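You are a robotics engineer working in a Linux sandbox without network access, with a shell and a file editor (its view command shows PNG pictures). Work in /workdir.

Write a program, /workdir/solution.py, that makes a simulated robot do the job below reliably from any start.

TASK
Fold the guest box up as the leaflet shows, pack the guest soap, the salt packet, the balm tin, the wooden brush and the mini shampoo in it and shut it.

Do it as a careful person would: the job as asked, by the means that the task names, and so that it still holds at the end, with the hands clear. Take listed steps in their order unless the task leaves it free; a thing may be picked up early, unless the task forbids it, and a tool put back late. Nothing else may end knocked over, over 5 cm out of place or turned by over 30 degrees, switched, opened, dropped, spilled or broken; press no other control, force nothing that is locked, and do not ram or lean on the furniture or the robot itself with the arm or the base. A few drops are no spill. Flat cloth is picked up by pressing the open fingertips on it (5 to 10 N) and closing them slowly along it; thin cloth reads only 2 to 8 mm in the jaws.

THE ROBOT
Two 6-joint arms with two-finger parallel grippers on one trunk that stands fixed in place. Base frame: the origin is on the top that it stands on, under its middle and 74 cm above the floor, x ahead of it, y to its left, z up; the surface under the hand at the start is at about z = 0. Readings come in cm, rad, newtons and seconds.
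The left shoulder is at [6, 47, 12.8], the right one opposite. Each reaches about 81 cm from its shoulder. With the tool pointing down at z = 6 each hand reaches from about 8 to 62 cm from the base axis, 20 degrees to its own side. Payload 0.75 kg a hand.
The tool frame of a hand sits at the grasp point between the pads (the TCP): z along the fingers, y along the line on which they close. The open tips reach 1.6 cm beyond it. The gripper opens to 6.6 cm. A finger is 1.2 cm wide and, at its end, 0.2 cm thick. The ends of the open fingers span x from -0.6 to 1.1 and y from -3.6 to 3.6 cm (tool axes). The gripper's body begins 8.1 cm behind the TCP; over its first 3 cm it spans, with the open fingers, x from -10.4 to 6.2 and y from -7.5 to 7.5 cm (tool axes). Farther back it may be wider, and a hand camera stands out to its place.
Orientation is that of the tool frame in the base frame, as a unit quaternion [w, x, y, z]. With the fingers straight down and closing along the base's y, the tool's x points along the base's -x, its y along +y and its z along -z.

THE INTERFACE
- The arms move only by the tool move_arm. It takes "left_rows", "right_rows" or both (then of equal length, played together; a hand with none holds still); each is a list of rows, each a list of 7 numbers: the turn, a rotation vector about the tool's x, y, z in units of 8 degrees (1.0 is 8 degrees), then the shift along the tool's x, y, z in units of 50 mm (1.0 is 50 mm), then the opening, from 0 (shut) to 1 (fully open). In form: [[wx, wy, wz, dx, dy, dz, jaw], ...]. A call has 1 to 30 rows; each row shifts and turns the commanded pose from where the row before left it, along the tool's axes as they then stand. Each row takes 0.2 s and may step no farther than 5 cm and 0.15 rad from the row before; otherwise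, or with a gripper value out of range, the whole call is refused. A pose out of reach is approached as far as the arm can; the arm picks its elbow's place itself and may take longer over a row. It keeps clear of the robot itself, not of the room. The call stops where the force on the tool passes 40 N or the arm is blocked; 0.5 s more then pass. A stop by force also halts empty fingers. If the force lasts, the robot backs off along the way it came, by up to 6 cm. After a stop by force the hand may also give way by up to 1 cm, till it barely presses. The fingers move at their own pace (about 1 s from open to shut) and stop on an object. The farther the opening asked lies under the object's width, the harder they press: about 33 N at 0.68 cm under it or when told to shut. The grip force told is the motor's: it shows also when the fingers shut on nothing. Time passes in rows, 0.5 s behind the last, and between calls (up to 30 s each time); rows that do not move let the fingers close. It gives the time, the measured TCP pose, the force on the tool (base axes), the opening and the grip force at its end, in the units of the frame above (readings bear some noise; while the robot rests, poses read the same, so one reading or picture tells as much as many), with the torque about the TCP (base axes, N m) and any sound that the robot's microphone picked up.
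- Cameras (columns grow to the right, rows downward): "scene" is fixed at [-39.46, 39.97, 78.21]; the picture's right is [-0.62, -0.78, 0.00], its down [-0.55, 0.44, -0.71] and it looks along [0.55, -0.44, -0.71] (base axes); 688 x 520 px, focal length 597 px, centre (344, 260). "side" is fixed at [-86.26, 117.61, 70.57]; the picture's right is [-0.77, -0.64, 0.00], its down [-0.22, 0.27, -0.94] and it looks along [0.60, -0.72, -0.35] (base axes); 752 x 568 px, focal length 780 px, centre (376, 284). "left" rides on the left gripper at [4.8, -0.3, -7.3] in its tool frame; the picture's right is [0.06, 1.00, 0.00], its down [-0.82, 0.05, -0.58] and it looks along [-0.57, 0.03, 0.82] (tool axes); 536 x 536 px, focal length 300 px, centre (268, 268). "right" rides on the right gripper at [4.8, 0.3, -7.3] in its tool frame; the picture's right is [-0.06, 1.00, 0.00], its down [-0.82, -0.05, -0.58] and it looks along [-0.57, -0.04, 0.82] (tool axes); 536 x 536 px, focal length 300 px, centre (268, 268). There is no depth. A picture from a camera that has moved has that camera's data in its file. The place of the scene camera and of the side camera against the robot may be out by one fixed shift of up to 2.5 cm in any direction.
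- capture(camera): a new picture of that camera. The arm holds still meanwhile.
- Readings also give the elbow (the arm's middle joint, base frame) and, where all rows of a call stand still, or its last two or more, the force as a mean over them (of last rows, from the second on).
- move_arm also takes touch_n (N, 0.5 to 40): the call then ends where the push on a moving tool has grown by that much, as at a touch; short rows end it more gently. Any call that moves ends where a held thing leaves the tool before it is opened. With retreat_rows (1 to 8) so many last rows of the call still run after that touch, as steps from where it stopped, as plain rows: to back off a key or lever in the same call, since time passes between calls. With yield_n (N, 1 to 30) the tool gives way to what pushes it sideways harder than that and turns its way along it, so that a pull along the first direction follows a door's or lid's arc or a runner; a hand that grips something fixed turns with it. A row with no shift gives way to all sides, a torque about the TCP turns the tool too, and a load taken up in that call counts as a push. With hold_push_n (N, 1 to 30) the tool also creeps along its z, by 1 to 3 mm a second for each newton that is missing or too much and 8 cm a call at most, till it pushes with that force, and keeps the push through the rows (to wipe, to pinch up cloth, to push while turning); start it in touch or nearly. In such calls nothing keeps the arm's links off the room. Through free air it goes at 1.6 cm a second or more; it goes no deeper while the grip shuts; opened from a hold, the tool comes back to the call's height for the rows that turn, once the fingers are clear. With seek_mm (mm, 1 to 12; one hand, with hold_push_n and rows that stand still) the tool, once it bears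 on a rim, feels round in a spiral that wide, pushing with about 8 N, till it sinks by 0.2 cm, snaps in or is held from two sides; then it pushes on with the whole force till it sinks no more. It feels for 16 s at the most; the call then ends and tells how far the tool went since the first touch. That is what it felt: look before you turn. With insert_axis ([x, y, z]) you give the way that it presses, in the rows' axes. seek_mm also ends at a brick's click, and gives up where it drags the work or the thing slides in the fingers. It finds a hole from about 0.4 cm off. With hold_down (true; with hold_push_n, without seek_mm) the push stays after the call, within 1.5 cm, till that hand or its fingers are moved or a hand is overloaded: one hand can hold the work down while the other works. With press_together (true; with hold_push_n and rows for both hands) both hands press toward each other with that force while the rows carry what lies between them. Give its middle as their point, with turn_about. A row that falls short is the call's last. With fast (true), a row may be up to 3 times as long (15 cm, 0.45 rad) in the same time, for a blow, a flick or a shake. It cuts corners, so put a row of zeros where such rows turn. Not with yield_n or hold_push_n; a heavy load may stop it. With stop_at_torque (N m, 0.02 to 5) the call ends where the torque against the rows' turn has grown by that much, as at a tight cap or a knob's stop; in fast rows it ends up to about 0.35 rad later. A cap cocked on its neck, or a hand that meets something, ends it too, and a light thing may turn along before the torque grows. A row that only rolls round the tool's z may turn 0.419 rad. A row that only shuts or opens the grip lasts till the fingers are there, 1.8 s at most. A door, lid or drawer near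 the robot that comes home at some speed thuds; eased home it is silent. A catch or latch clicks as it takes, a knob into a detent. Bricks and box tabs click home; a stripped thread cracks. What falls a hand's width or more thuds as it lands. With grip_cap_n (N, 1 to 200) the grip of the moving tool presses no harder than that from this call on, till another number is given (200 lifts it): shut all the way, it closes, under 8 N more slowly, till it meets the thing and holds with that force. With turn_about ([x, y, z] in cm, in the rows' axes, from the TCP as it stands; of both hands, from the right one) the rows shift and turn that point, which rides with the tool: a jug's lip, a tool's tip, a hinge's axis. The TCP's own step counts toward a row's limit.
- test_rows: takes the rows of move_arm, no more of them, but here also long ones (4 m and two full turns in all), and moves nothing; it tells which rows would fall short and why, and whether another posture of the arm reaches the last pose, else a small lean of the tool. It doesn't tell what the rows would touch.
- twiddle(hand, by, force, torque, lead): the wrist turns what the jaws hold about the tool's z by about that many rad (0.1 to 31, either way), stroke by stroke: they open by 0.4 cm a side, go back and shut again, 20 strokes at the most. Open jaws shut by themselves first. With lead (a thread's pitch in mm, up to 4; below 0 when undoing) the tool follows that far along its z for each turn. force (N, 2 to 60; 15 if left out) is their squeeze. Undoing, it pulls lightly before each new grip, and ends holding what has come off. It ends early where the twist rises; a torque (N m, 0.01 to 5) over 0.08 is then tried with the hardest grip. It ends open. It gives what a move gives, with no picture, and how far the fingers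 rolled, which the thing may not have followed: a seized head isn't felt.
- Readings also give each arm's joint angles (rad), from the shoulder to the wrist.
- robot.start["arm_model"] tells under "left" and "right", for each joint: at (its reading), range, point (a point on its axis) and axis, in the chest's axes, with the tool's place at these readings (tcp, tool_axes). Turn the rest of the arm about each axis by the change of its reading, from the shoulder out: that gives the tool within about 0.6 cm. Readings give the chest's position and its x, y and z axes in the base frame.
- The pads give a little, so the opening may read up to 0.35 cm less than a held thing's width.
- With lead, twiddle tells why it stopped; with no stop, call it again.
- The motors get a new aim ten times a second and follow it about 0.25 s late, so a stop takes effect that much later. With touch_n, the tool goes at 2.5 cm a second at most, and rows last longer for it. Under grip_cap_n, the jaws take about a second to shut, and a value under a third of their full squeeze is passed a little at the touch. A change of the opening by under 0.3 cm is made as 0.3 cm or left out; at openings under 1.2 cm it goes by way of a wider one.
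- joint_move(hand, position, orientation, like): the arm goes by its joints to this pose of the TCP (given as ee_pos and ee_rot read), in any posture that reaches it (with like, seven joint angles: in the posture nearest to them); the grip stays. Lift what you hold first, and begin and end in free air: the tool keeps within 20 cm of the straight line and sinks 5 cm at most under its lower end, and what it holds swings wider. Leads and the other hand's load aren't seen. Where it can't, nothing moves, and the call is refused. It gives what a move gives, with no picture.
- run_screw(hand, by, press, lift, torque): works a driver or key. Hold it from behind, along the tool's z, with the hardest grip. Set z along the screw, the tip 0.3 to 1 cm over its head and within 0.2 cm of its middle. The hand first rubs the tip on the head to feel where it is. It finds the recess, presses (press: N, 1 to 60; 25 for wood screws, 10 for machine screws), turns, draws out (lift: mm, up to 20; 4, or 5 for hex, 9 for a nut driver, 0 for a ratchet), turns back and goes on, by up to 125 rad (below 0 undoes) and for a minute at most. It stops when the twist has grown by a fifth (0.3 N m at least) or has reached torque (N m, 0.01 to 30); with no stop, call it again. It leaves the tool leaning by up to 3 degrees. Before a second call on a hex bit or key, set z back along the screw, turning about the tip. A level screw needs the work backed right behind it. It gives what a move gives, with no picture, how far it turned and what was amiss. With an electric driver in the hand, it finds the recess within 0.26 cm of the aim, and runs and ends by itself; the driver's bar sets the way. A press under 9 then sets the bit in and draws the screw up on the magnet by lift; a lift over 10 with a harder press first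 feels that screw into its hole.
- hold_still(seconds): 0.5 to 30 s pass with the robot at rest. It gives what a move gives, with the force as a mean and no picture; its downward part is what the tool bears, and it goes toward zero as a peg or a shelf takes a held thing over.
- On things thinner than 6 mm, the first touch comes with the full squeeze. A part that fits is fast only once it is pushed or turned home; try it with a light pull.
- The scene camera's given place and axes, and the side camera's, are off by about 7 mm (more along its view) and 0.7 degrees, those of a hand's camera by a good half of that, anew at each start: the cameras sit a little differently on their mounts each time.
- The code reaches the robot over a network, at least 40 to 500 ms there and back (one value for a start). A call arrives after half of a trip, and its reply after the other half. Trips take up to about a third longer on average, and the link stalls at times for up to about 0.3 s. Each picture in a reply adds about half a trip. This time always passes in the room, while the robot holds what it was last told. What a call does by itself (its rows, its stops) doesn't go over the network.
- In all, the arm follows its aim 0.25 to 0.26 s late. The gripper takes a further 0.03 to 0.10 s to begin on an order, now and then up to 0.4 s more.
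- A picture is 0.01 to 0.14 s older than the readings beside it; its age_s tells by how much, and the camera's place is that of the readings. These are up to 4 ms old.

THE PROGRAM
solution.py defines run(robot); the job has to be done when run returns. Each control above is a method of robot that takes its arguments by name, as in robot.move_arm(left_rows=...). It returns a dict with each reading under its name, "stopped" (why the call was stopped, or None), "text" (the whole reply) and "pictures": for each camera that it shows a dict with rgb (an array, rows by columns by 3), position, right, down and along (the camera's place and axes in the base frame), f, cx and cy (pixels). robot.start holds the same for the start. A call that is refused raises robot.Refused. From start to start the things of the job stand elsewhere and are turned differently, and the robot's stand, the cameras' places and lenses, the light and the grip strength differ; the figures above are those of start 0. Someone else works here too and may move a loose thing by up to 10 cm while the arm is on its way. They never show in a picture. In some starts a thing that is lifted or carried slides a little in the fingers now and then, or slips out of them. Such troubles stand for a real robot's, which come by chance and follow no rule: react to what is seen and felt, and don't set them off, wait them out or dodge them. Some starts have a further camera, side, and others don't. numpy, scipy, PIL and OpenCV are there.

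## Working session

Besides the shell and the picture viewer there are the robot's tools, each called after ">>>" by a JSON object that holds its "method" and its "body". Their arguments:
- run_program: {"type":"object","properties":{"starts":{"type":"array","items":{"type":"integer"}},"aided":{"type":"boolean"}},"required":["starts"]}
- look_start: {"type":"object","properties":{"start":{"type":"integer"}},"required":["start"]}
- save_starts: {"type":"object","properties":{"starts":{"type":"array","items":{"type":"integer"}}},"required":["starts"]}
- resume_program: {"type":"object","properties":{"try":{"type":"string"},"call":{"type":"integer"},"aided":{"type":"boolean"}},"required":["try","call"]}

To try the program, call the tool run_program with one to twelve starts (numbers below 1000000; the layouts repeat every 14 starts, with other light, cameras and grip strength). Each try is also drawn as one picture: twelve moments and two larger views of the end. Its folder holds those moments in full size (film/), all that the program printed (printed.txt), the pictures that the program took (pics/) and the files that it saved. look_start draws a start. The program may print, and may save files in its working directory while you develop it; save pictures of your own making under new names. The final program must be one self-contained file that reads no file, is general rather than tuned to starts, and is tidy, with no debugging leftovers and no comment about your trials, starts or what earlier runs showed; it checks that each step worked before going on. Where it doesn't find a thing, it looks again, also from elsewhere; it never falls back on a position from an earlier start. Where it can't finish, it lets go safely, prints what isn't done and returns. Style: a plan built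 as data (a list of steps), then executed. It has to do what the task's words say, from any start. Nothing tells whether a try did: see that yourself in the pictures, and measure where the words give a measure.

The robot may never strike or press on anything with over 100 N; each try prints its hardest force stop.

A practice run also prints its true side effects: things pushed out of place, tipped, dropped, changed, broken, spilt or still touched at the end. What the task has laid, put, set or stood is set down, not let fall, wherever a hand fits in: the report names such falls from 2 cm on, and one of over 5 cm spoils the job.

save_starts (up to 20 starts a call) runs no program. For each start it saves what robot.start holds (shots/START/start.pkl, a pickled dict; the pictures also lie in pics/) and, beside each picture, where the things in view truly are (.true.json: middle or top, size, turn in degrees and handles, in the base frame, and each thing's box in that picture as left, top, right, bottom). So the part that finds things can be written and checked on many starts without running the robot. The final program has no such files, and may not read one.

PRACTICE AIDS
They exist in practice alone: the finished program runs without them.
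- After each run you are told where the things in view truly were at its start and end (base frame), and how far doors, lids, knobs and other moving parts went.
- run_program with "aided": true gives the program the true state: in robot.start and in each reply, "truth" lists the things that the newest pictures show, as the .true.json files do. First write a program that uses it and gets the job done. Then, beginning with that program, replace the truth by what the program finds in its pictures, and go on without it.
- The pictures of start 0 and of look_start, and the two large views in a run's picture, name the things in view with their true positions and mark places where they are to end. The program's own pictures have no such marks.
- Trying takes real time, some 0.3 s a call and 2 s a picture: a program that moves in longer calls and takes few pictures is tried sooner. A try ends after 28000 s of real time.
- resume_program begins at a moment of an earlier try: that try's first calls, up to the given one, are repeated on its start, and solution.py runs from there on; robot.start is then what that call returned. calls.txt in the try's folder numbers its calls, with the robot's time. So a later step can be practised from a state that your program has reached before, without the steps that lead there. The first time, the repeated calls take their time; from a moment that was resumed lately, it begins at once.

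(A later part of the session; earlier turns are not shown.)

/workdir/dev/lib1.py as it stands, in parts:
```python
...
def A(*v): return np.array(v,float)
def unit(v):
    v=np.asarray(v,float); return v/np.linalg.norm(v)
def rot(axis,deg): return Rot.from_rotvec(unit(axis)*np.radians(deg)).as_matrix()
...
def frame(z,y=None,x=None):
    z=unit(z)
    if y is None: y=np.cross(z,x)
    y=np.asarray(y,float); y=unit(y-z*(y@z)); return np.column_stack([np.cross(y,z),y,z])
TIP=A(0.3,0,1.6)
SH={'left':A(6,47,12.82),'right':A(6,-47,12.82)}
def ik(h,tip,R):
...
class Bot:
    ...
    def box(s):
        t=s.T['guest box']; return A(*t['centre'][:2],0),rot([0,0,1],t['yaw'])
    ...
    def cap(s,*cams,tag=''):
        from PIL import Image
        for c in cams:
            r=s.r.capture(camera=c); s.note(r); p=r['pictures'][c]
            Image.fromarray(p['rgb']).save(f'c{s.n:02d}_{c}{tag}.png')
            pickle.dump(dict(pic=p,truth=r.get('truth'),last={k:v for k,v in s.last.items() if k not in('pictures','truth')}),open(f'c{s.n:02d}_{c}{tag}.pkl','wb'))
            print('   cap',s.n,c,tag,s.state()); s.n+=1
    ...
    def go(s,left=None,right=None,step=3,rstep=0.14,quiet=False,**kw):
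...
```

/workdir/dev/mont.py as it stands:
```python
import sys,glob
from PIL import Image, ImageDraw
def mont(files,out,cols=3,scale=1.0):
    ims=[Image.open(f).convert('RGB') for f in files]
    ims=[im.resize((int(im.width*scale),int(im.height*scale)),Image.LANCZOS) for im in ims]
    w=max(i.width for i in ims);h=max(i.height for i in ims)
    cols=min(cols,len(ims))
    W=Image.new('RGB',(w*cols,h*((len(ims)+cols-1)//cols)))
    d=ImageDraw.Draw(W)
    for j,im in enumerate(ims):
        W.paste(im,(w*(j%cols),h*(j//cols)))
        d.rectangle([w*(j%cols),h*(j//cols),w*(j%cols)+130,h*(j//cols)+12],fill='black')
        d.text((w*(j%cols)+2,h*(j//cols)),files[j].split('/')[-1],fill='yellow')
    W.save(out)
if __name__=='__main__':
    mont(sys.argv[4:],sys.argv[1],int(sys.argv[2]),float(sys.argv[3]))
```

>>> {"method": "run_program", "body": {"starts": [0], "aided": true}}

```text
start 0: the program ran to its end; ended at 42 s after 43 calls; force stops 5, the hardest at 48 N; side effects: guest box is still touched; picture: runs/003_start0/film.png
truly, at the start (base frame, cm): guest box middle [6.9, -17.6, 0.2], turned -6.0 degrees; guest soap middle [36.8, -44.6, 1.1], turned 117.0 degrees; guest box inside top [6.9, -17.5, 0.3], turned -6.0 degrees; salt packet middle [38.5, 27.4, 1.1], turned -124.0 degrees; balm tin middle [25.6, -33.0, 1.0], turned 54.0 degrees; wooden brush middle [4.0, 30.7, 1.1], turned 99.0 degrees; mini shampoo middle [23.2, 28.4, 1.1], turned -113.0 degrees; guest box leaflet middle [38.9, -0.6, 13.3], turned -77.0 degrees; guest box right lid wing middle [20.5, 4.6, 0.2], turned to 0.0 degrees (shut 90.0, open 0.0); guest box right side middle [19.2, -18.9, 0.2], turned to 0.0 degrees (shut 90.0, open 0.0); guest box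 right front ear middle [18.0, -30.6, 0.2], turned to -0.0 degrees (shut 90.0, open 0.0); guest box right back ear middle [20.3, -7.2, 0.2], turned to 0.0 degrees (shut 90.0, open 0.0); guest box lid flap middle [10.3, 16.2, 0.2], turned to 0.0 degrees (shut 90.0, open 0.0); guest box lid middle [9.2, 5.4, 0.2], turned to 0.0 degrees (shut 90.0, open 0.0); pocket tissue pack middle [54.0, 37.0, 5.3], turned -98.0 degrees; guest box front wall middle [5.7, -29.4, 0.2], turned to -0.0 degrees (shut 90.0, open 0.0)
truly, at the end (base frame, cm): guest box middle [7.4, -17.0, 0.2], turned -7.0 degrees; guest soap middle [36.8, -44.6, 1.1], turned 117.0 degrees; guest box inside top [7.5, -16.8, 0.3], turned -7.0 degrees; salt packet middle [38.5, 27.4, 1.1], turned -124.0 degrees; balm tin middle [25.6, -33.0, 1.0], turned 54.0 degrees; wooden brush middle [4.0, 30.7, 1.1], turned 99.0 degrees; mini shampoo middle [23.2, 28.4, 1.1], turned -113.0 degrees; guest box back wall middle [9.0, -5.3, 0.2], turned to 0.2 degrees (shut 90.0, open 0.0); guest box right side middle [19.7, -18.6, 0.2], turned to 0.1 degrees (shut 90.0, open 0.0); guest box right back ear middle [21.2, -6.9, 0.2], turned to 0.1 degrees (shut 90.0, open 0.0); guest box right front ear middle [18.1, -30.2, 0.2], turned to 0.2 degrees (shut 90.0, open 0.0); guest box front wall middle [5.9, -28.7, 0.2], turned to 0.2 degrees (shut 90.0, open 0.0); guest box lid middle [10.4, 5.9, 0.2], turned to -0.2 degrees (shut 90.0, open 0.0); guest box right lid wing middle [21.7, 4.8, 0.2], turned to 0.1 degrees (shut 90.0, open 0.0); guest box wall top middle [5.5, -31.7, 0.2], turned to 0.1 degrees (shut 90.0, open 0.0); guest box left back ear middle [-3.2, -3.8, 0.2], turned to 0.3 degrees (shut 90.0, open 0.0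)
truly, parts that move: guest box right lid wing turns from 90 (shut) to 0 (open) degrees: 0 at the start, 0 to 0.1 on the way, 0.1 at the end; guest box right side turns from 90 (shut) to 0 (open) degrees: 0 at the start, 0 to 0.8 on the way, 0.1 at the end; guest box right front ear turns from 90 (shut) to 0 (open) degrees: -0 at the start, -0 to 0.2 on the way, 0.2 at the end; guest box right back ear turns from 90 (shut) to 0 (open) degrees: 0 at the start, 0 to 0.1 on the way, 0.1 at the end; guest box lid flap turns from 90 (shut) to 0 (open) degrees: 0 at the start, 0 to 0 on the way, 0 at the end; guest box lid turns from 90 (shut) to 0 (open) degrees: 0 at the start, -1.2 to 0 on the way, -0.2 at the end; guest box front wall turns from 90 (shut) to 0 (open) degrees: -0 at the start, -0 to 0.4 on the way, 0.2 at the end; guest box wall top turns from 90 (shut) to 0 (open) degrees: -0 at the start, -0 to 0.1 on the way, 0.1 at the end
: 5, the hardest at 48 N']
t=32.3 r cmd [ 21.52 -24.4   -0.2 ] at [ 22.11 -24.41  -0.4 ] rot [ 0.  -0.2  0.6] F [8.6, 0.2, 1.6] gap 0.0  box [7.6, -17.0, 0.2] -7.0 tilt 0 BW=0 FW=0 LBE=0 L=-0 RBE=0 RFE=0 RLW=0 RS=0 WT=0
   !! ['stops so far: 5, the hardest at 48 N']
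t=33.3 r cmd [ 21.46 -24.39   0.37] at [ 21.44 -24.28  -0.03] rot [-0.3  0.4  0.8] F [1.2, 0.8, -1.0] gap 0.0  box [7.5, -17.0, 0.2] -7.0 tilt 0 BW=0 FW=0 LBE=0 L=-0 RBE=0 RFE=0 RLW=0 RS=0 WT=0
   !! ['stops so far: 5, the hardest at 48 N']
t=34.2 r cmd [ 21.41 -24.39   0.75] at [ 21.34 -24.27   0.26] rot [-0.4  0.5  0.7] F [1.7, 1.3, -1.2] gap 0.0  box [7.5, -17.0, 0.2] -7.0 tilt 0 BW=0 FW=0 LBE=0 L=-0 RBE=0 RFE=0 RLW=0 RS=0 WT=0
   !! ['stops so far: 5, the hardest at 48 N']
t=35.1 r cmd [ 21.33 -24.38   1.11] at [ 21.22 -24.3    0.59] rot [-0.4  0.6  0.7] F [1.2, 2.2, -0.4] gap 0.0  box [7.5, -17.0, 0.2] -7.0 tilt 0 BW=0 FW=0 LBE=0 L=-0 RBE=0 RFE=0 RLW=0 RS=0 WT=0
   !! ['stops so far: 5, the hardest at 48 N']
t=35.9 r cmd [ 21.22 -24.37   1.47] at [ 21.07 -24.28   1.  ] rot [-0.4  0.6  0.6] F [2.6, 1.1, -1.7] gap 0.0  box [7.5, -17.0, 0.2] -7.0 tilt 0 BW=0 FW=0 LBE=0 L=-0 RBE=0 RFE=0 RLW=0 RS=0 WT=0
   cap 5 scene  box [7.5, -17.0, 0.2] -7.0 tilt 0 BW=0 FW=0 LBE=0 L=-0 RBE=0 RFE=0 RLW=0 RS=0 WT=0
   cap 6 right  box [7.5, -17.0, 0.2] -7.0 tilt 0 BW=0 FW=0 LBE=0 L=-0 RBE=0 RFE=0 RLW=0 RS=0 WT=0
   cap 7 left  box [7.5, -17.0, 0.2] -7.0 tilt 0 BW=0 FW=0 LBE=0 L=-0 RBE=0 RFE=0 RLW=0 RS=0 WT=0
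   !! ['stops so far: 5, the hardest at 48 N']
t=38.2 r cmd [ 20.9  -24.34   2.15] at [ 20.81 -24.27   1.66] rot [-0.4  0.8  0.6] F [1.7, 0.7, -1.3] gap 0.0  box [7.4, -17.0, 0.2] -7.0 tilt 0 BW=0 FW=0 LBE=0 L=-0 RBE=0 RFE=0 RLW=0 RS=0 WT=0
   !! ['stops so far: 5, the hardest at 48 N']
t=39.5 r cmd [ 20.22 -24.28   3.04] at [ 20.25 -24.15   2.61] rot [-0.3  0.4  0.7] F [2.4, 2.4, -1.1] gap 0.0  box [7.4, -17.0, 0.2] -7.0 tilt 0 BW=0 FW=0 LBE=0 L=-0 RBE=0 RFE=0 RLW=0 RS=0 WT=0
   !! ['stops so far: 5, the hardest at 48 N']
t=40.7 r cmd [ 19.33 -24.21   3.72] at [ 19.39 -24.09   3.34] rot [-0.4  0.4  0.7] F [2.3, 1.5, -1.8] gap 0.0  box [7.4, -17.0, 0.2] -7.0 tilt 0 BW=0 FW=0 LBE=0 L=-0 RBE=0 RFE=0 RLW=0 RS=0 WT=0
   cap 8 scene  box [7.4, -17.0, 0.2] -7.0 tilt 0 BW=0 FW=0 LBE=0 L=-0 RBE=0 RFE=0 RLW=0 RS=0 WT=0
   cap 9 right  box [7.4, -17.0, 0.2] -7.0 tilt 0 BW=0 FW=0 LBE=0 L=-0 RBE=0 RFE=0 RLW=0 RS=0 WT=0
   cap 10 left  box [7.4, -17.0, 0.2] -7.0 tilt 0 BW=0 FW=0 LBE=0 L=-0 RBE=0 RFE=0 RLW=0 RS=0 WT=0
```

```bash
cd /workdir; grep -v "stops so far: ., the hardest at .. N'\]$" runs/003_start0/printed.txt | cut -c1-230 | head -50; grep '!!' runs/003_start0/printed.txt | head -5; P=runs/003_start0; python3 dev/mont.py tmp/a.png 3 1 $P/c02* $P/c03*.png $P/c04*.png 2>/dev/null || python3 dev/mont.py tmp/a.png 3 1 $P/c0[234]*.png
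```

```text
[0.92 0.4  0.97 0.   1.79 0.92] [0.92, 0.396, 0.0, 0.969, 0.0, 1.791, 0.918]
[ 0.86 -0.02  1.35 -0.    1.82  0.86] [0.857, -0.016, 0.0, 1.347, -0.002, 1.82, 0.855]
t=4.1 l cmd [12.  5. 15.] at [12.2   5.12 15.58] rot [-0.3 -0.8  0.3] F [-0.4, -1.0, 1.4] gap 0.0  box [6.9, -17.6, 0.2] -6.0 tilt 0 BW=-0 FW=-0 IW=-0 LFE=-0 LS=0 L=0 RFE=-0 RS=0 WT=-0
t=4.1 r cmd [  9.36 -22.89   5.  ] at [  9.56 -22.84   5.36] rot [ 0.4 -0.6 -0.3] F [0.6, -0.4, 0.6] gap 0.0  box [6.9, -17.6, 0.2] -6.0 tilt 0 BW=-0 FW=-0 IW=-0 LFE=-0 LS=0 L=0 RFE=-0 RS=0 WT=-0
t=5.1 r cmd [  9.36 -22.89   1.  ] at [  9.6  -22.64   1.35] rot [ 0.5 -0.6 -0.2] F [0.0, 0.2, 1.1] gap 0.0  box [6.9, -17.6, 0.2] -6.0 tilt 0 BW=-0 FW=-0 IW=-0 LFE=-0 LS=0 L=0 RFE=-0 RS=0 WT=-0
t=6.0 r cmd [  9.36 -22.89   0.5 ] at [  9.6  -22.63   0.77] rot [ 0.6 -0.6 -0.2] F [0.1, 0.2, 1.3] gap 0.0  box [6.9, -17.6, 0.2] -6.0 tilt 0 BW=-0 FW=-0 IW=-0 LFE=-0 LS=0 L=0 RFE=-0 RS=0 WT=-0
t=6.9 r cmd [  9.36 -22.89   0.  ] at [  9.62 -22.64   0.38] rot [ 0.5 -0.6 -0.2] F [-0.1, -0.1, 1.3] gap 0.0  box [6.9, -17.6, 0.2] -6.0 tilt 0 BW=-0 FW=-0 IW=-0 LFE=-0 LS=0 L=0 RFE=-0 RS=0 WT=-0
t=7.8 r cmd [  9.36 -22.89  -0.5 ] at [  9.6  -22.63   0.17] rot [ 0.6 -0.6 -0.2] F [-0.3, -5.9, 23.3] gap 0.0  box [6.9, -17.6, 0.2] -6.0 tilt 0 BW=0 FW=0 IW=-0 LFE=0 LS=0 L=-0 RFE=0 RS=0 WT=-0
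   !! ['stops so far: 1, the hardest at 47 N', 'stopped in row 1 (right hand): the force on the tool passed its limit at 47 N (the readings are from after the stop); the commanded pose is now the measured one']
t=8.8 r cmd [  9.36 -22.89  -1.  ] at [  9.6  -22.63   0.21] rot [ 0.8 -0.5 -0.3] F [-0.5, -0.5, 0.3] gap 0.0 stopped in row 1 (right hand): the force on the tool passed its limit at 47 N (the readings are from after the stop); th
   !! ['stops so far: 2, the hardest at 47 N', 'stopped in row 1 (right hand): the force on the tool passed its limit at 46 N (the readings are from after the stop); the commanded pose is now the measured one']
t=9.9 r cmd [  9.36 -22.89  -1.5 ] at [  9.61 -22.61   0.18] rot [ 0.3 -0.   0. ] F [-0.3, -0.2, 6.0] gap 0.0 stopped in row 1 (right hand): the force on the tool passed its limit at 46 N (the readings are from after the stop); th
   cap 0 scene  box [7.0, -17.6, 0.2] -6.0 tilt 0 BW=0 FW=0 IW=-0 LFE=0 LS=0 L=-0 RFE=0 RS=0 WT=-0
   !! ['stops so far: 3, the hardest at 47 N', 'stopped in row 4 (right hand): the force on the tool passed its limit at 46 N (the readings are from after the stop); the commanded pose is now the measured one']
t=11.8 r cmd [ 10.36 -22.99  -1.5 ] at [  9.66 -22.62   0.19] rot [ 0.7  0.6 -0.3] F [-0.1, -0.2, 5.5] gap 0.0 stopped in row 4 (right hand): the force on the tool passed its limit at 46 N (the readings are from after the stop); t
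   !! ['stops so far: 4, the hardest at 48 N', 'stopped in row 5 (right hand): the force on the tool passed its limit at 48 N (the readings are from after the stop); the commanded pose is now the measured one']
t=13.4 r cmd [ 11.35 -23.1   -1.5 ] at [ 10.01 -22.51   0.15] rot [0.8 0.6 0.3] F [-0.8, 0.5, 7.2] gap 0.0 stopped in row 5 (right hand): the force on the tool passed its limit at 48 N (the readings are from after the stop); the c
   !! ['stops so far: 5, the hardest at 48 N', 'stopped in row 6 (right hand): the force on the tool passed its limit at 43 N (the readings are from after the stop); the commanded pose is now the measured one']
t=15.2 r cmd [ 12.34 -23.2   -1.5 ] at [ 10.71 -22.22   0.13] rot [ 1.4  1.1 -0.8] F [-0.5, -0.8, 7.2] gap 0.0 stopped in row 6 (right hand): the force on the tool passed its limit at 43 N (the readings are from after the stop); t
t=16.2 r cmd [ 12.34 -23.2    4.  ] at [ 12.1  -23.49   3.4 ] rot [-1.   0.2  0.5] F [-0.8, 0.1, -1.4] gap 0.0  box [8.1, -17.2, 0.2] -5.0 tilt 0 BW=-0 FW=0 IW=-0 LFE=0 LS=0 L=0 RFE=0 RLW=0 RS=0 WT=-0
   cap 1 scene  box [8.1, -17.2, 0.2] -5.0 tilt 0 BW=-0 FW=0 IW=-0 LFE=0 LS=0 L=0 RFE=0 RLW=0 RS=0 WT=-0
t=18.7 l cmd [11.74 -9.99  4.  ] at [11.95 -9.62  4.58] rot [-0.1 -0.7  0. ] F [-0.4, 4.7, -0.1] gap 0.0  box [8.1, -17.2, 0.2] -5.0 tilt 0 BW=-0 FW=0 IW=-0 LBE=0 L=0 RBE=0 RFE=0 RLW=0 RS=0 WT=-0
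t=19.6 l cmd [11.74 -9.99  1.  ] at [ 12.07 -10.58   3.47] rot [-2.4 -1.   0.3] F [-0.2, 3.4, 8.8] gap 0.0  box [8.1, -17.2, 0.2] -5.0 tilt 0 BW=-0 FW=0 IW=-0 LBE=0 L=0 RBE=0 RFE=0 RLW=0 RS=0 WT=-0
t=20.4 l cmd [11.74 -9.99  0.  ] at [ 12.11 -10.92   3.26] rot [-3.4 -1.1  0.3] F [-0.4, 8.1, 12.1] gap 0.0  box [8.1, -17.2, 0.2] -5.0 tilt 0 BW=-0 FW=0 IW=-0 LBE=0 L=0 RBE=0 RFE=0 RLW=0 RS=0 WT=-0
t=21.2 l cmd [11.74 -9.99 -1.  ] at [ 12.16 -11.27   3.09] rot [-4.5 -1.2  0.2] F [-0.1, 8.5, 16.8] gap 0.0  box [8.1, -17.2, 0.2] -5.0 tilt 0 BW=-0 FW=0 IW=-0 LBE=0 L=0 RBE=0 RFE=0 RLW=0 RS=0 WT=-0
t=22.1 l cmd [11.74 -9.99 -2.  ] at [ 12.22 -11.62   2.9 ] rot [-5.5 -1.3  0.4] F [-1.5, 10.6, 19.3] gap 0.0  box [8.1, -17.2, 0.2] -5.0 tilt 0 BW=-0 FW=0 IW=-0 LBE=0 L=0 RBE=0 RFE=0 RLW=0 RS=0 WT=-0
t=22.9 l cmd [11.74 -9.99 -3.  ] at [ 12.27 -11.97   2.69] rot [-6.4 -1.4  0.3] F [-0.8, 14.1, 21.8] gap 0.0  box [8.1, -17.2, 0.2] -5.0 tilt 0 BW=-0 FW=0 IW=-0 LBE=0 L=0 RBE=0 RFE=0 RLW=0 RS=0 WT=-0
t=24.4 r cmd [ 24.01 -24.62   3.  ] at [ 23.66 -24.53   3.15] rot [ 0.2 -0.3  0.8] F [-0.9, -0.9, 0.0] gap 0.0  box [8.1, -17.2, 0.2] -5.0 tilt 0 BW=1 FW=0 LBE=0 LS=0 L=-1 RBE=0 RFE=0 RLW=0 RS=1 WT=0
t=25.3 r cmd [ 24.01 -24.62   1.  ] at [ 24.04 -24.29   1.46] rot [ 0.5 -0.4  0.7] F [0.1, 0.2, 1.2] gap 0.0  box [8.1, -17.2, 0.2] -5.0 tilt 0 BW=1 FW=0 LBE=0 LS=0 L=-1 RBE=0 RFE=0 RLW=0 RS=1 WT=0
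t=26.1 r cmd [ 24.01 -24.62   0.3 ] at [ 24.11 -24.24   0.74] rot [ 0.5 -0.4  0.8] F [-0.2, 0.2, 0.9] gap 0.0  box [8.1, -17.2, 0.2] -5.0 tilt 0 BW=1 FW=0 LBE=0 LS=0 L=-1 RBE=0 RFE=0 RLW=0 RS=1 WT=0
t=26.9 r cmd [ 24.01 -24.62  -0.3 ] at [ 24.06 -24.29   0.11] rot [ 0.4 -0.2  0.8] F [0.0, 0.9, 1.9] gap 0.0  box [8.1, -17.2, 0.2] -5.0 tilt 0 BW=1 FW=0 LBE=0 LS=0 L=-1 RBE=0 RFE=0 RLW=0 RS=1 WT=0
   cap 2 scene  box [8.1, -17.2, 0.2] -5.0 tilt 0 BW=1 FW=0 LBE=0 LS=0 L=-1 RBE=0 RFE=0 RLW=0 RS=1 WT=0
   cap 3 right  box [8.1, -17.2, 0.2] -5.0 tilt 0 BW=1 FW=0 LBE=0 LS=0 L=-1 RBE=0 RFE=0 RLW=0 RS=1
   cap 4 left  box [8.1, -17.2, 0.2] -5.0 tilt 0 BW=1 FW=0 LBE=0 LS=0 L=-1 RBE=0 RFE=0 RLW=0 RS=1
t=29.5 r cmd [ 23.02 -24.53  -0.2 ] at [ 23.13 -24.44  -0.41] rot [-0.1  0.5  0.7] F [3.7, 0.1, 3.4] gap 0.0  box [8.0, -17.2, 0.2] -5.0 tilt 0 BW=1 FW=0 LBE=0 L=-1 RBE=0 RFE=0 RLW=0 RS=1 WT=0
t=30.3 r cmd [ 22.52 -24.48  -0.2 ] at [ 22.77 -24.43  -0.41] rot [-0.1  0.3  0.6] F [5.5, 0.9, 1.1] gap 0.0  box [8.0, -17.2, 0.2] -5.0 tilt 0 BW=1 FW=0 LBE=0 L=-1 RBE=0 RFE=0 RLW=0 RS=1 WT=0
t=31.2 r cmd [ 22.02 -24.44  -0.2 ] at [ 22.54 -24.47  -0.41] rot [0.  0.  0.6] F [8.9, 1.2, 0.8] gap 0.0  box [7.9, -17.2, 0.2] -6.0 tilt 0 BW=0 FW=0 LBE=0 L=-0 RBE=0 RFE=0 RLW=0 RS=0 WT=0
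t=32.3 r cmd [ 21.52 -24.4   -0.2 ] at [ 22.11 -24.41  -0.4 ] rot [ 0.  -0.2  0.6] F [8.6, 0.2, 1.6] gap 0.0  box [7.6, -17.0, 0.2] -7.0 tilt 0 BW=0 FW=0 LBE=0 L=-0 RBE=0 RFE=0 RLW=0 RS=0 WT=0
t=33.3 r cmd [ 21.46 -24.39   0.37] at [ 21.44 -24.28  -0.03] rot [-0.3  0.4  0.8] F [1.2, 0.8, -1.0] gap 0.0  box [7.5, -17.0, 0.2] -7.0 tilt 0 BW=0 FW=0 LBE=0 L=-0 RBE=0 RFE=0 RLW=0 RS=0 WT=0
t=34.2 r cmd [ 21.41 -24.39   0.75] at [ 21.34 -24.27   0.26] rot [-0.4  0.5  0.7] F [1.7, 1.3, -1.2] gap 0.0  box [7.5, -17.0, 0.2] -7.0 tilt 0 BW=0 FW=0 LBE=0 L=-0 RBE=0 RFE=0 RLW=0 RS=0 WT=0
t=35.1 r cmd [ 21.33 -24.38   1.11] at [ 21.22 -24.3    0.59] rot [-0.4  0.6  0.7] F [1.2, 2.2, -0.4] gap 0.0  box [7.5, -17.0, 0.2] -7.0 tilt 0 BW=0 FW=0 LBE=0 L=-0 RBE=0 RFE=0 RLW=0 RS=0 WT=0
t=35.9 r cmd [ 21.22 -24.37   1.47] at [ 21.07 -24.28   1.  ] rot [-0.4  0.6  0.6] F [2.6, 1.1, -1.7] gap 0.0  box [7.5, -17.0, 0.2] -7.0 tilt 0 BW=0 FW=0 LBE=0 L=-0 RBE=0 RFE=0 RLW=0 RS=0 WT=0
   cap 5 scene  box [7.5, -17.0, 0.2] -7.0 tilt 0 BW=0 FW=0 LBE=0 L=-0 RBE=0 RFE=0 RLW=0 RS=0 WT=0
   cap 6 right  box [7.5, -17.0, 0.2] -7.0 tilt 0 BW=0 FW=0 LBE=0 L=-0 RBE=0 RFE=0 RLW=0 RS=0 WT=0
   cap 7 left  box [7.5, -17.0, 0.2] -7.0 tilt 0 BW=0 FW=0 LBE=0 L=-0 RBE=0 RFE=0 RLW=0 RS=0 WT=0
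t=38.2 r cmd [ 20.9  -24.34   2.15] at [ 20.81 -24.27   1.66] rot [-0.4  0.8  0.6] F [1.7, 0.7, -1.3] gap 0.0  box [7.4, -17.0, 0.2] -7.0 tilt 0 BW=0 FW=0 LBE=0 L=-0 RBE=0 RFE=0 RLW=0 RS=0 WT=0
t=39.5 r cmd [ 20.22 -24.28   3.04] at [ 20.25 -24.15   2.61] rot [-0.3  0.4  0.7] F [2.4, 2.4, -1.1] gap 0.0  box [7.4, -17.0, 0.2] -7.0 tilt 0 BW=0 FW=0 LBE=0 L=-0 RBE=0 RFE=0 RLW=0 RS=0 WT=0
t=40.7 r cmd [ 19.33 -24.21   3.72] at [ 19.39 -24.09   3.34] rot [-0.4  0.4  0.7] F [2.3, 1.5, -1.8] gap 0.0  box [7.4, -17.0, 0.2] -7.0 tilt 0 BW=0 FW=0 LBE=0 L=-0 RBE=0 RFE=0 RLW=0 RS=0 WT=0
   cap 8 scene  box [7.4, -17.0, 0.2] -7.0 tilt 0 BW=0 FW=0 LBE=0 L=-0 RBE=0 RFE=0 RLW=0 RS=0 WT=0
   cap 9 right  box [7.4, -17.0, 0.2] -7.0 tilt 0 BW=0 FW=0 LBE=0 L=-0 RBE=0 RFE=0 RLW=0 RS=0 WT=0
   !! ['stops so far: 1, the hardest at 47 N', 'stopped in row 1 (right hand): the force on the tool passed its limit at 47 N (the readings are from after the stop); the commanded pose is now the measured one']
   !! ['stops so far: 2, the hardest at 47 N', 'stopped in row 1 (right hand): the force on the tool passed its limit at 46 N (the readings are from after the stop); the commanded pose is now the measured one']
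   !! ['stops so far: 3, the hardest at 47 N', 'stopped in row 4 (right hand): the force on the tool passed its limit at 46 N (the readings are from after the stop); the commanded pose is now the measured one']
   !! ['stops so far: 4, the hardest at 48 N', 'stopped in row 5 (right hand): the force on the tool passed its limit at 48 N (the readings are from after the stop); the commanded pose is now the measured one']
   !! ['stops so far: 5, the hardest at 48 N', 'stopped in row 6 (right hand): the force on the tool passed its limit at 43 N (the readings are from after the stop); the commanded pose is now the measured one']
```

View /workdir/tmp/a.png

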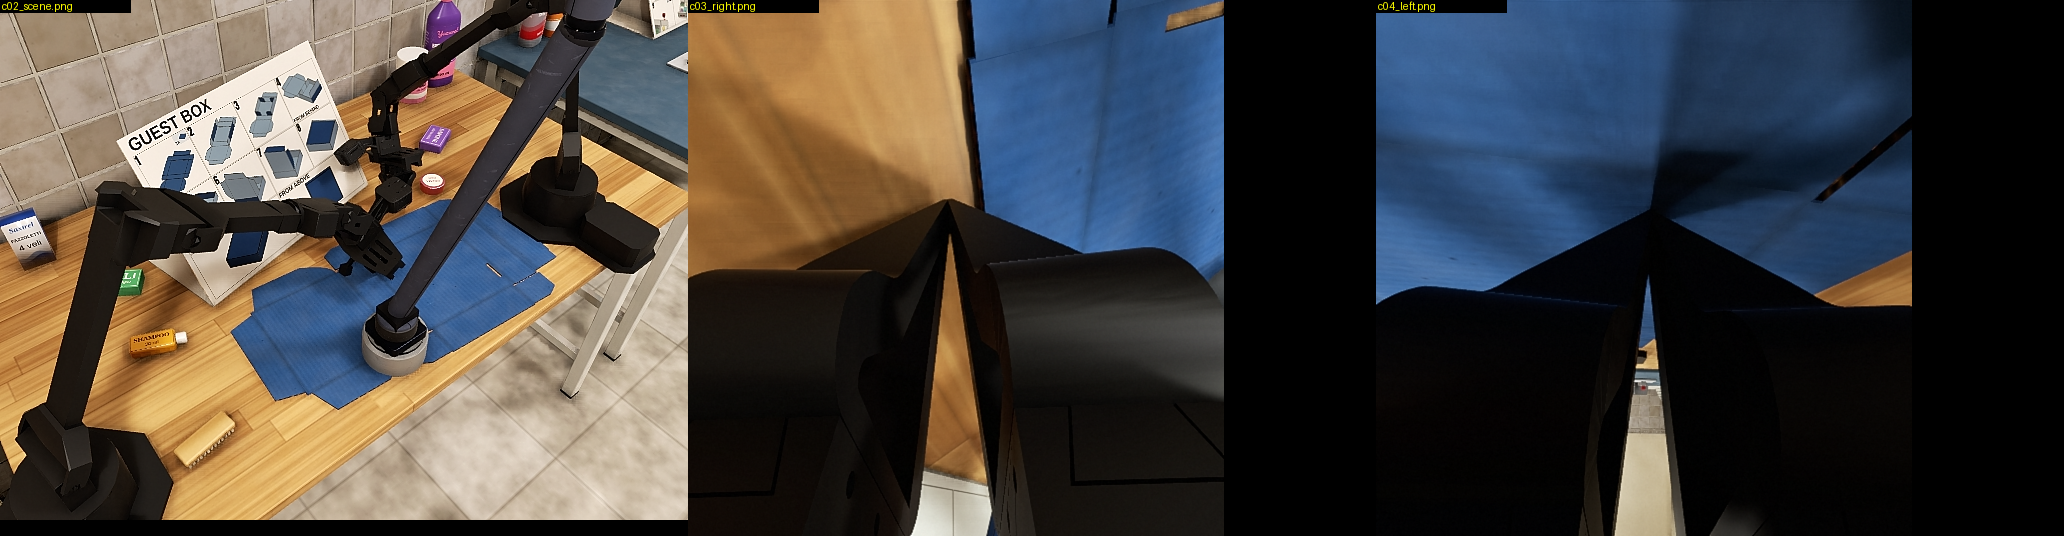

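```bash
cd /workdir; cat > dev/geo.py <<'EOF'
import json,numpy as np
from scipy.optimize import least_squares
obs=[]
for i in range(14):
    T={}
    for c in ['scene','side','left','right']:
        for t in json.load(open(f'shots/{i}/pics/000_{c}.true.json'))['things']: T[t['name']]=t
    o={'c':T['guest box']['centre'][:2]}
    for n,t in T.items():
        if 'pivot' in t:
            o[n[10:]+' pivot']=t['pivot'][:2]; o[n[10:]+' centre']=t['centre'][:2]
            if 'handles' in t: o[n[10:]+' handle']=t['handles'][0][:2]
    obs.append((T['guest box'],o))
keys=sorted({k.replace('left','right') for _,o in obs for k in o}-{'c'})
def res(x):
    P=x[:42].reshape(14,3); L=dict(zip(keys,x[42:].reshape(-1,2))); L['c']=np.zeros(2); r=[]
    for (t,o),p in zip(obs,P):
        R=np.array([[np.cos(p[2]),-np.sin(p[2])],[np.sin(p[2]),np.cos(p[2])]])
        for k,v in o.items():
            l=L[k.replace('left','right')]*([-1,1] if 'left' in k else [1,1] if 'right' in k else [0,1])
            r+=list(p[:2]+R@l-v)
    return r
x0=np.r_[np.ravel([[*t['centre'][:2],np.radians(t['yaw'])] for t,o in obs]),np.zeros(2*len(keys))]
s=least_squares(res,x0); print(np.std(s.fun))
for k,v in zip(keys,s.x[42:].reshape(-1,2)): print(k,v.round(2))
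P=s.x[:42].reshape(14,3); print(P.round(3)); np.save('dev/boxposes.npy',P)
EOF
python3 dev/geo.py
cat dev/lib1.py > solution.py; cat >> solution.py <<'EOF'
def look(h,cam,target,up):
    al=unit(np.array(target,float)-cam); up=np.array(up,float); up=unit(up-al*(up@al))
    z=0.82*al+0.57*up; x=-0.57*al+0.82*up
    R=frame(z,x=x); return np.array(cam,float)-R@A(4.8,0,-7.3)+R@TIP,R
def run(robot):
    b=Bot(robot)
    c,B=b.box()
    rng=np.random.default_rng(1)
    b.cap('scene','left','right')
    D=frame([0,0,-1],[0,1,0])
    b.go(left=[(b.p['left']*[1,1,0]+[0,0,33],),([22,30,33],D)],right=[(b.p['right']*[1,1,0]+[0,0,33],),([22,-30,33],D)])
    for h in ('right','left'):
        n=0
        while n<14:
            cam=A(rng.uniform(10,22),rng.uniform(-26,5) if h=='right' else rng.uniform(-12,25),rng.uniform(17,32))
            tg=c+B@A(rng.uniform(-4,4),rng.uniform(-8,22),0)
            if np.linalg.norm((tg-cam)[:2])>0.7*cam[2]: continue
            up=rot([0,0,1],rng.uniform(-150,150))@unit((SH[h]-cam)*[1,1,0])
            p,R=look(h,cam,tg,up); q=ik(h,p,R)
            if q is None or abs(q[3])>1.2 or q[4]>2.0 or q[4]<0.4 or abs(q[5])>2.7 or q[2]<0.45 or q[2]>2.4 or p[2]<8 or p[0]<8 or p[0]>24: continue
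            g=p-12*R[:,2]
            if g[0]<11 or g[0]>22: continue
            path=[ik(h,pp,RR) for pp,RR,_ in b.path(h,[(p,R)],3,0.14)]
            if any(qq is None or abs(qq[5])>2.9 or qq[4]>2.1 for qq in path): continue
            b.go(**{h:[(p,R),(p,R),(p,R)]}); b.cap(h); n+=1
        b.go(**{h:([22,-35 if h=='right' else 35,30],)})
EOF
```

```text
0.049526923085127794
back wall centre [18.37 11.82]
back wall pivot [-44.02   9.16]
front wall centre [-353.13  -11.82]
front wall pivot [260.83  -9.15]
inner wall centre [-35.67 -17.75]
inner wall handle [255.28 -19.55]
inner wall pivot [374.68 -15.13]
lid centre [-169.1    23.13]
lid flap centre [-34.7   33.99]
lid flap handle [89.64 35.47]
lid flap pivot [-948.45   31.77]
lid pivot [255.49  14.48]
right back ear centre [12.32 11.75]
right back ear handle [11.73 14.03]
right back ear pivot [12.36  8.83]
right front ear centre [ 12.29 -11.77]
right front ear handle [ 11.82 -14.02]
right front ear pivot [12.35 -8.82]
right lid wing centre [11.3  23.48]
right lid wing handle [12.91 24.71]
right lid wing pivot [ 9.2  23.14]
right side centre [12.3 -0. ]
right side pivot [9.64 0.  ]
wall top centre [ 95.84 -14.82]
wall top pivot [-78.83 -14.46]
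[[  6.919 -17.625  -0.1  ]
 [ 18.728 -30.683   2.971]
 [ 10.408 -22.28    0.646]
 [ 13.022 -17.175   0.177]
 [  7.961 -21.694   0.183]
 [  6.799 -19.914   0.246]
 [  7.637 -16.827  -0.104]
 [  7.219 -19.61    0.092]
 [ 11.711 -19.92    0.315]
 [  8.573 -19.481   0.12 ]
 [  5.631 -17.478  -0.106]
 [  5.672 -18.899  -0.441]
 [  4.375 -18.297   0.122]
 [ 11.51  -15.933  -0.095]]
```

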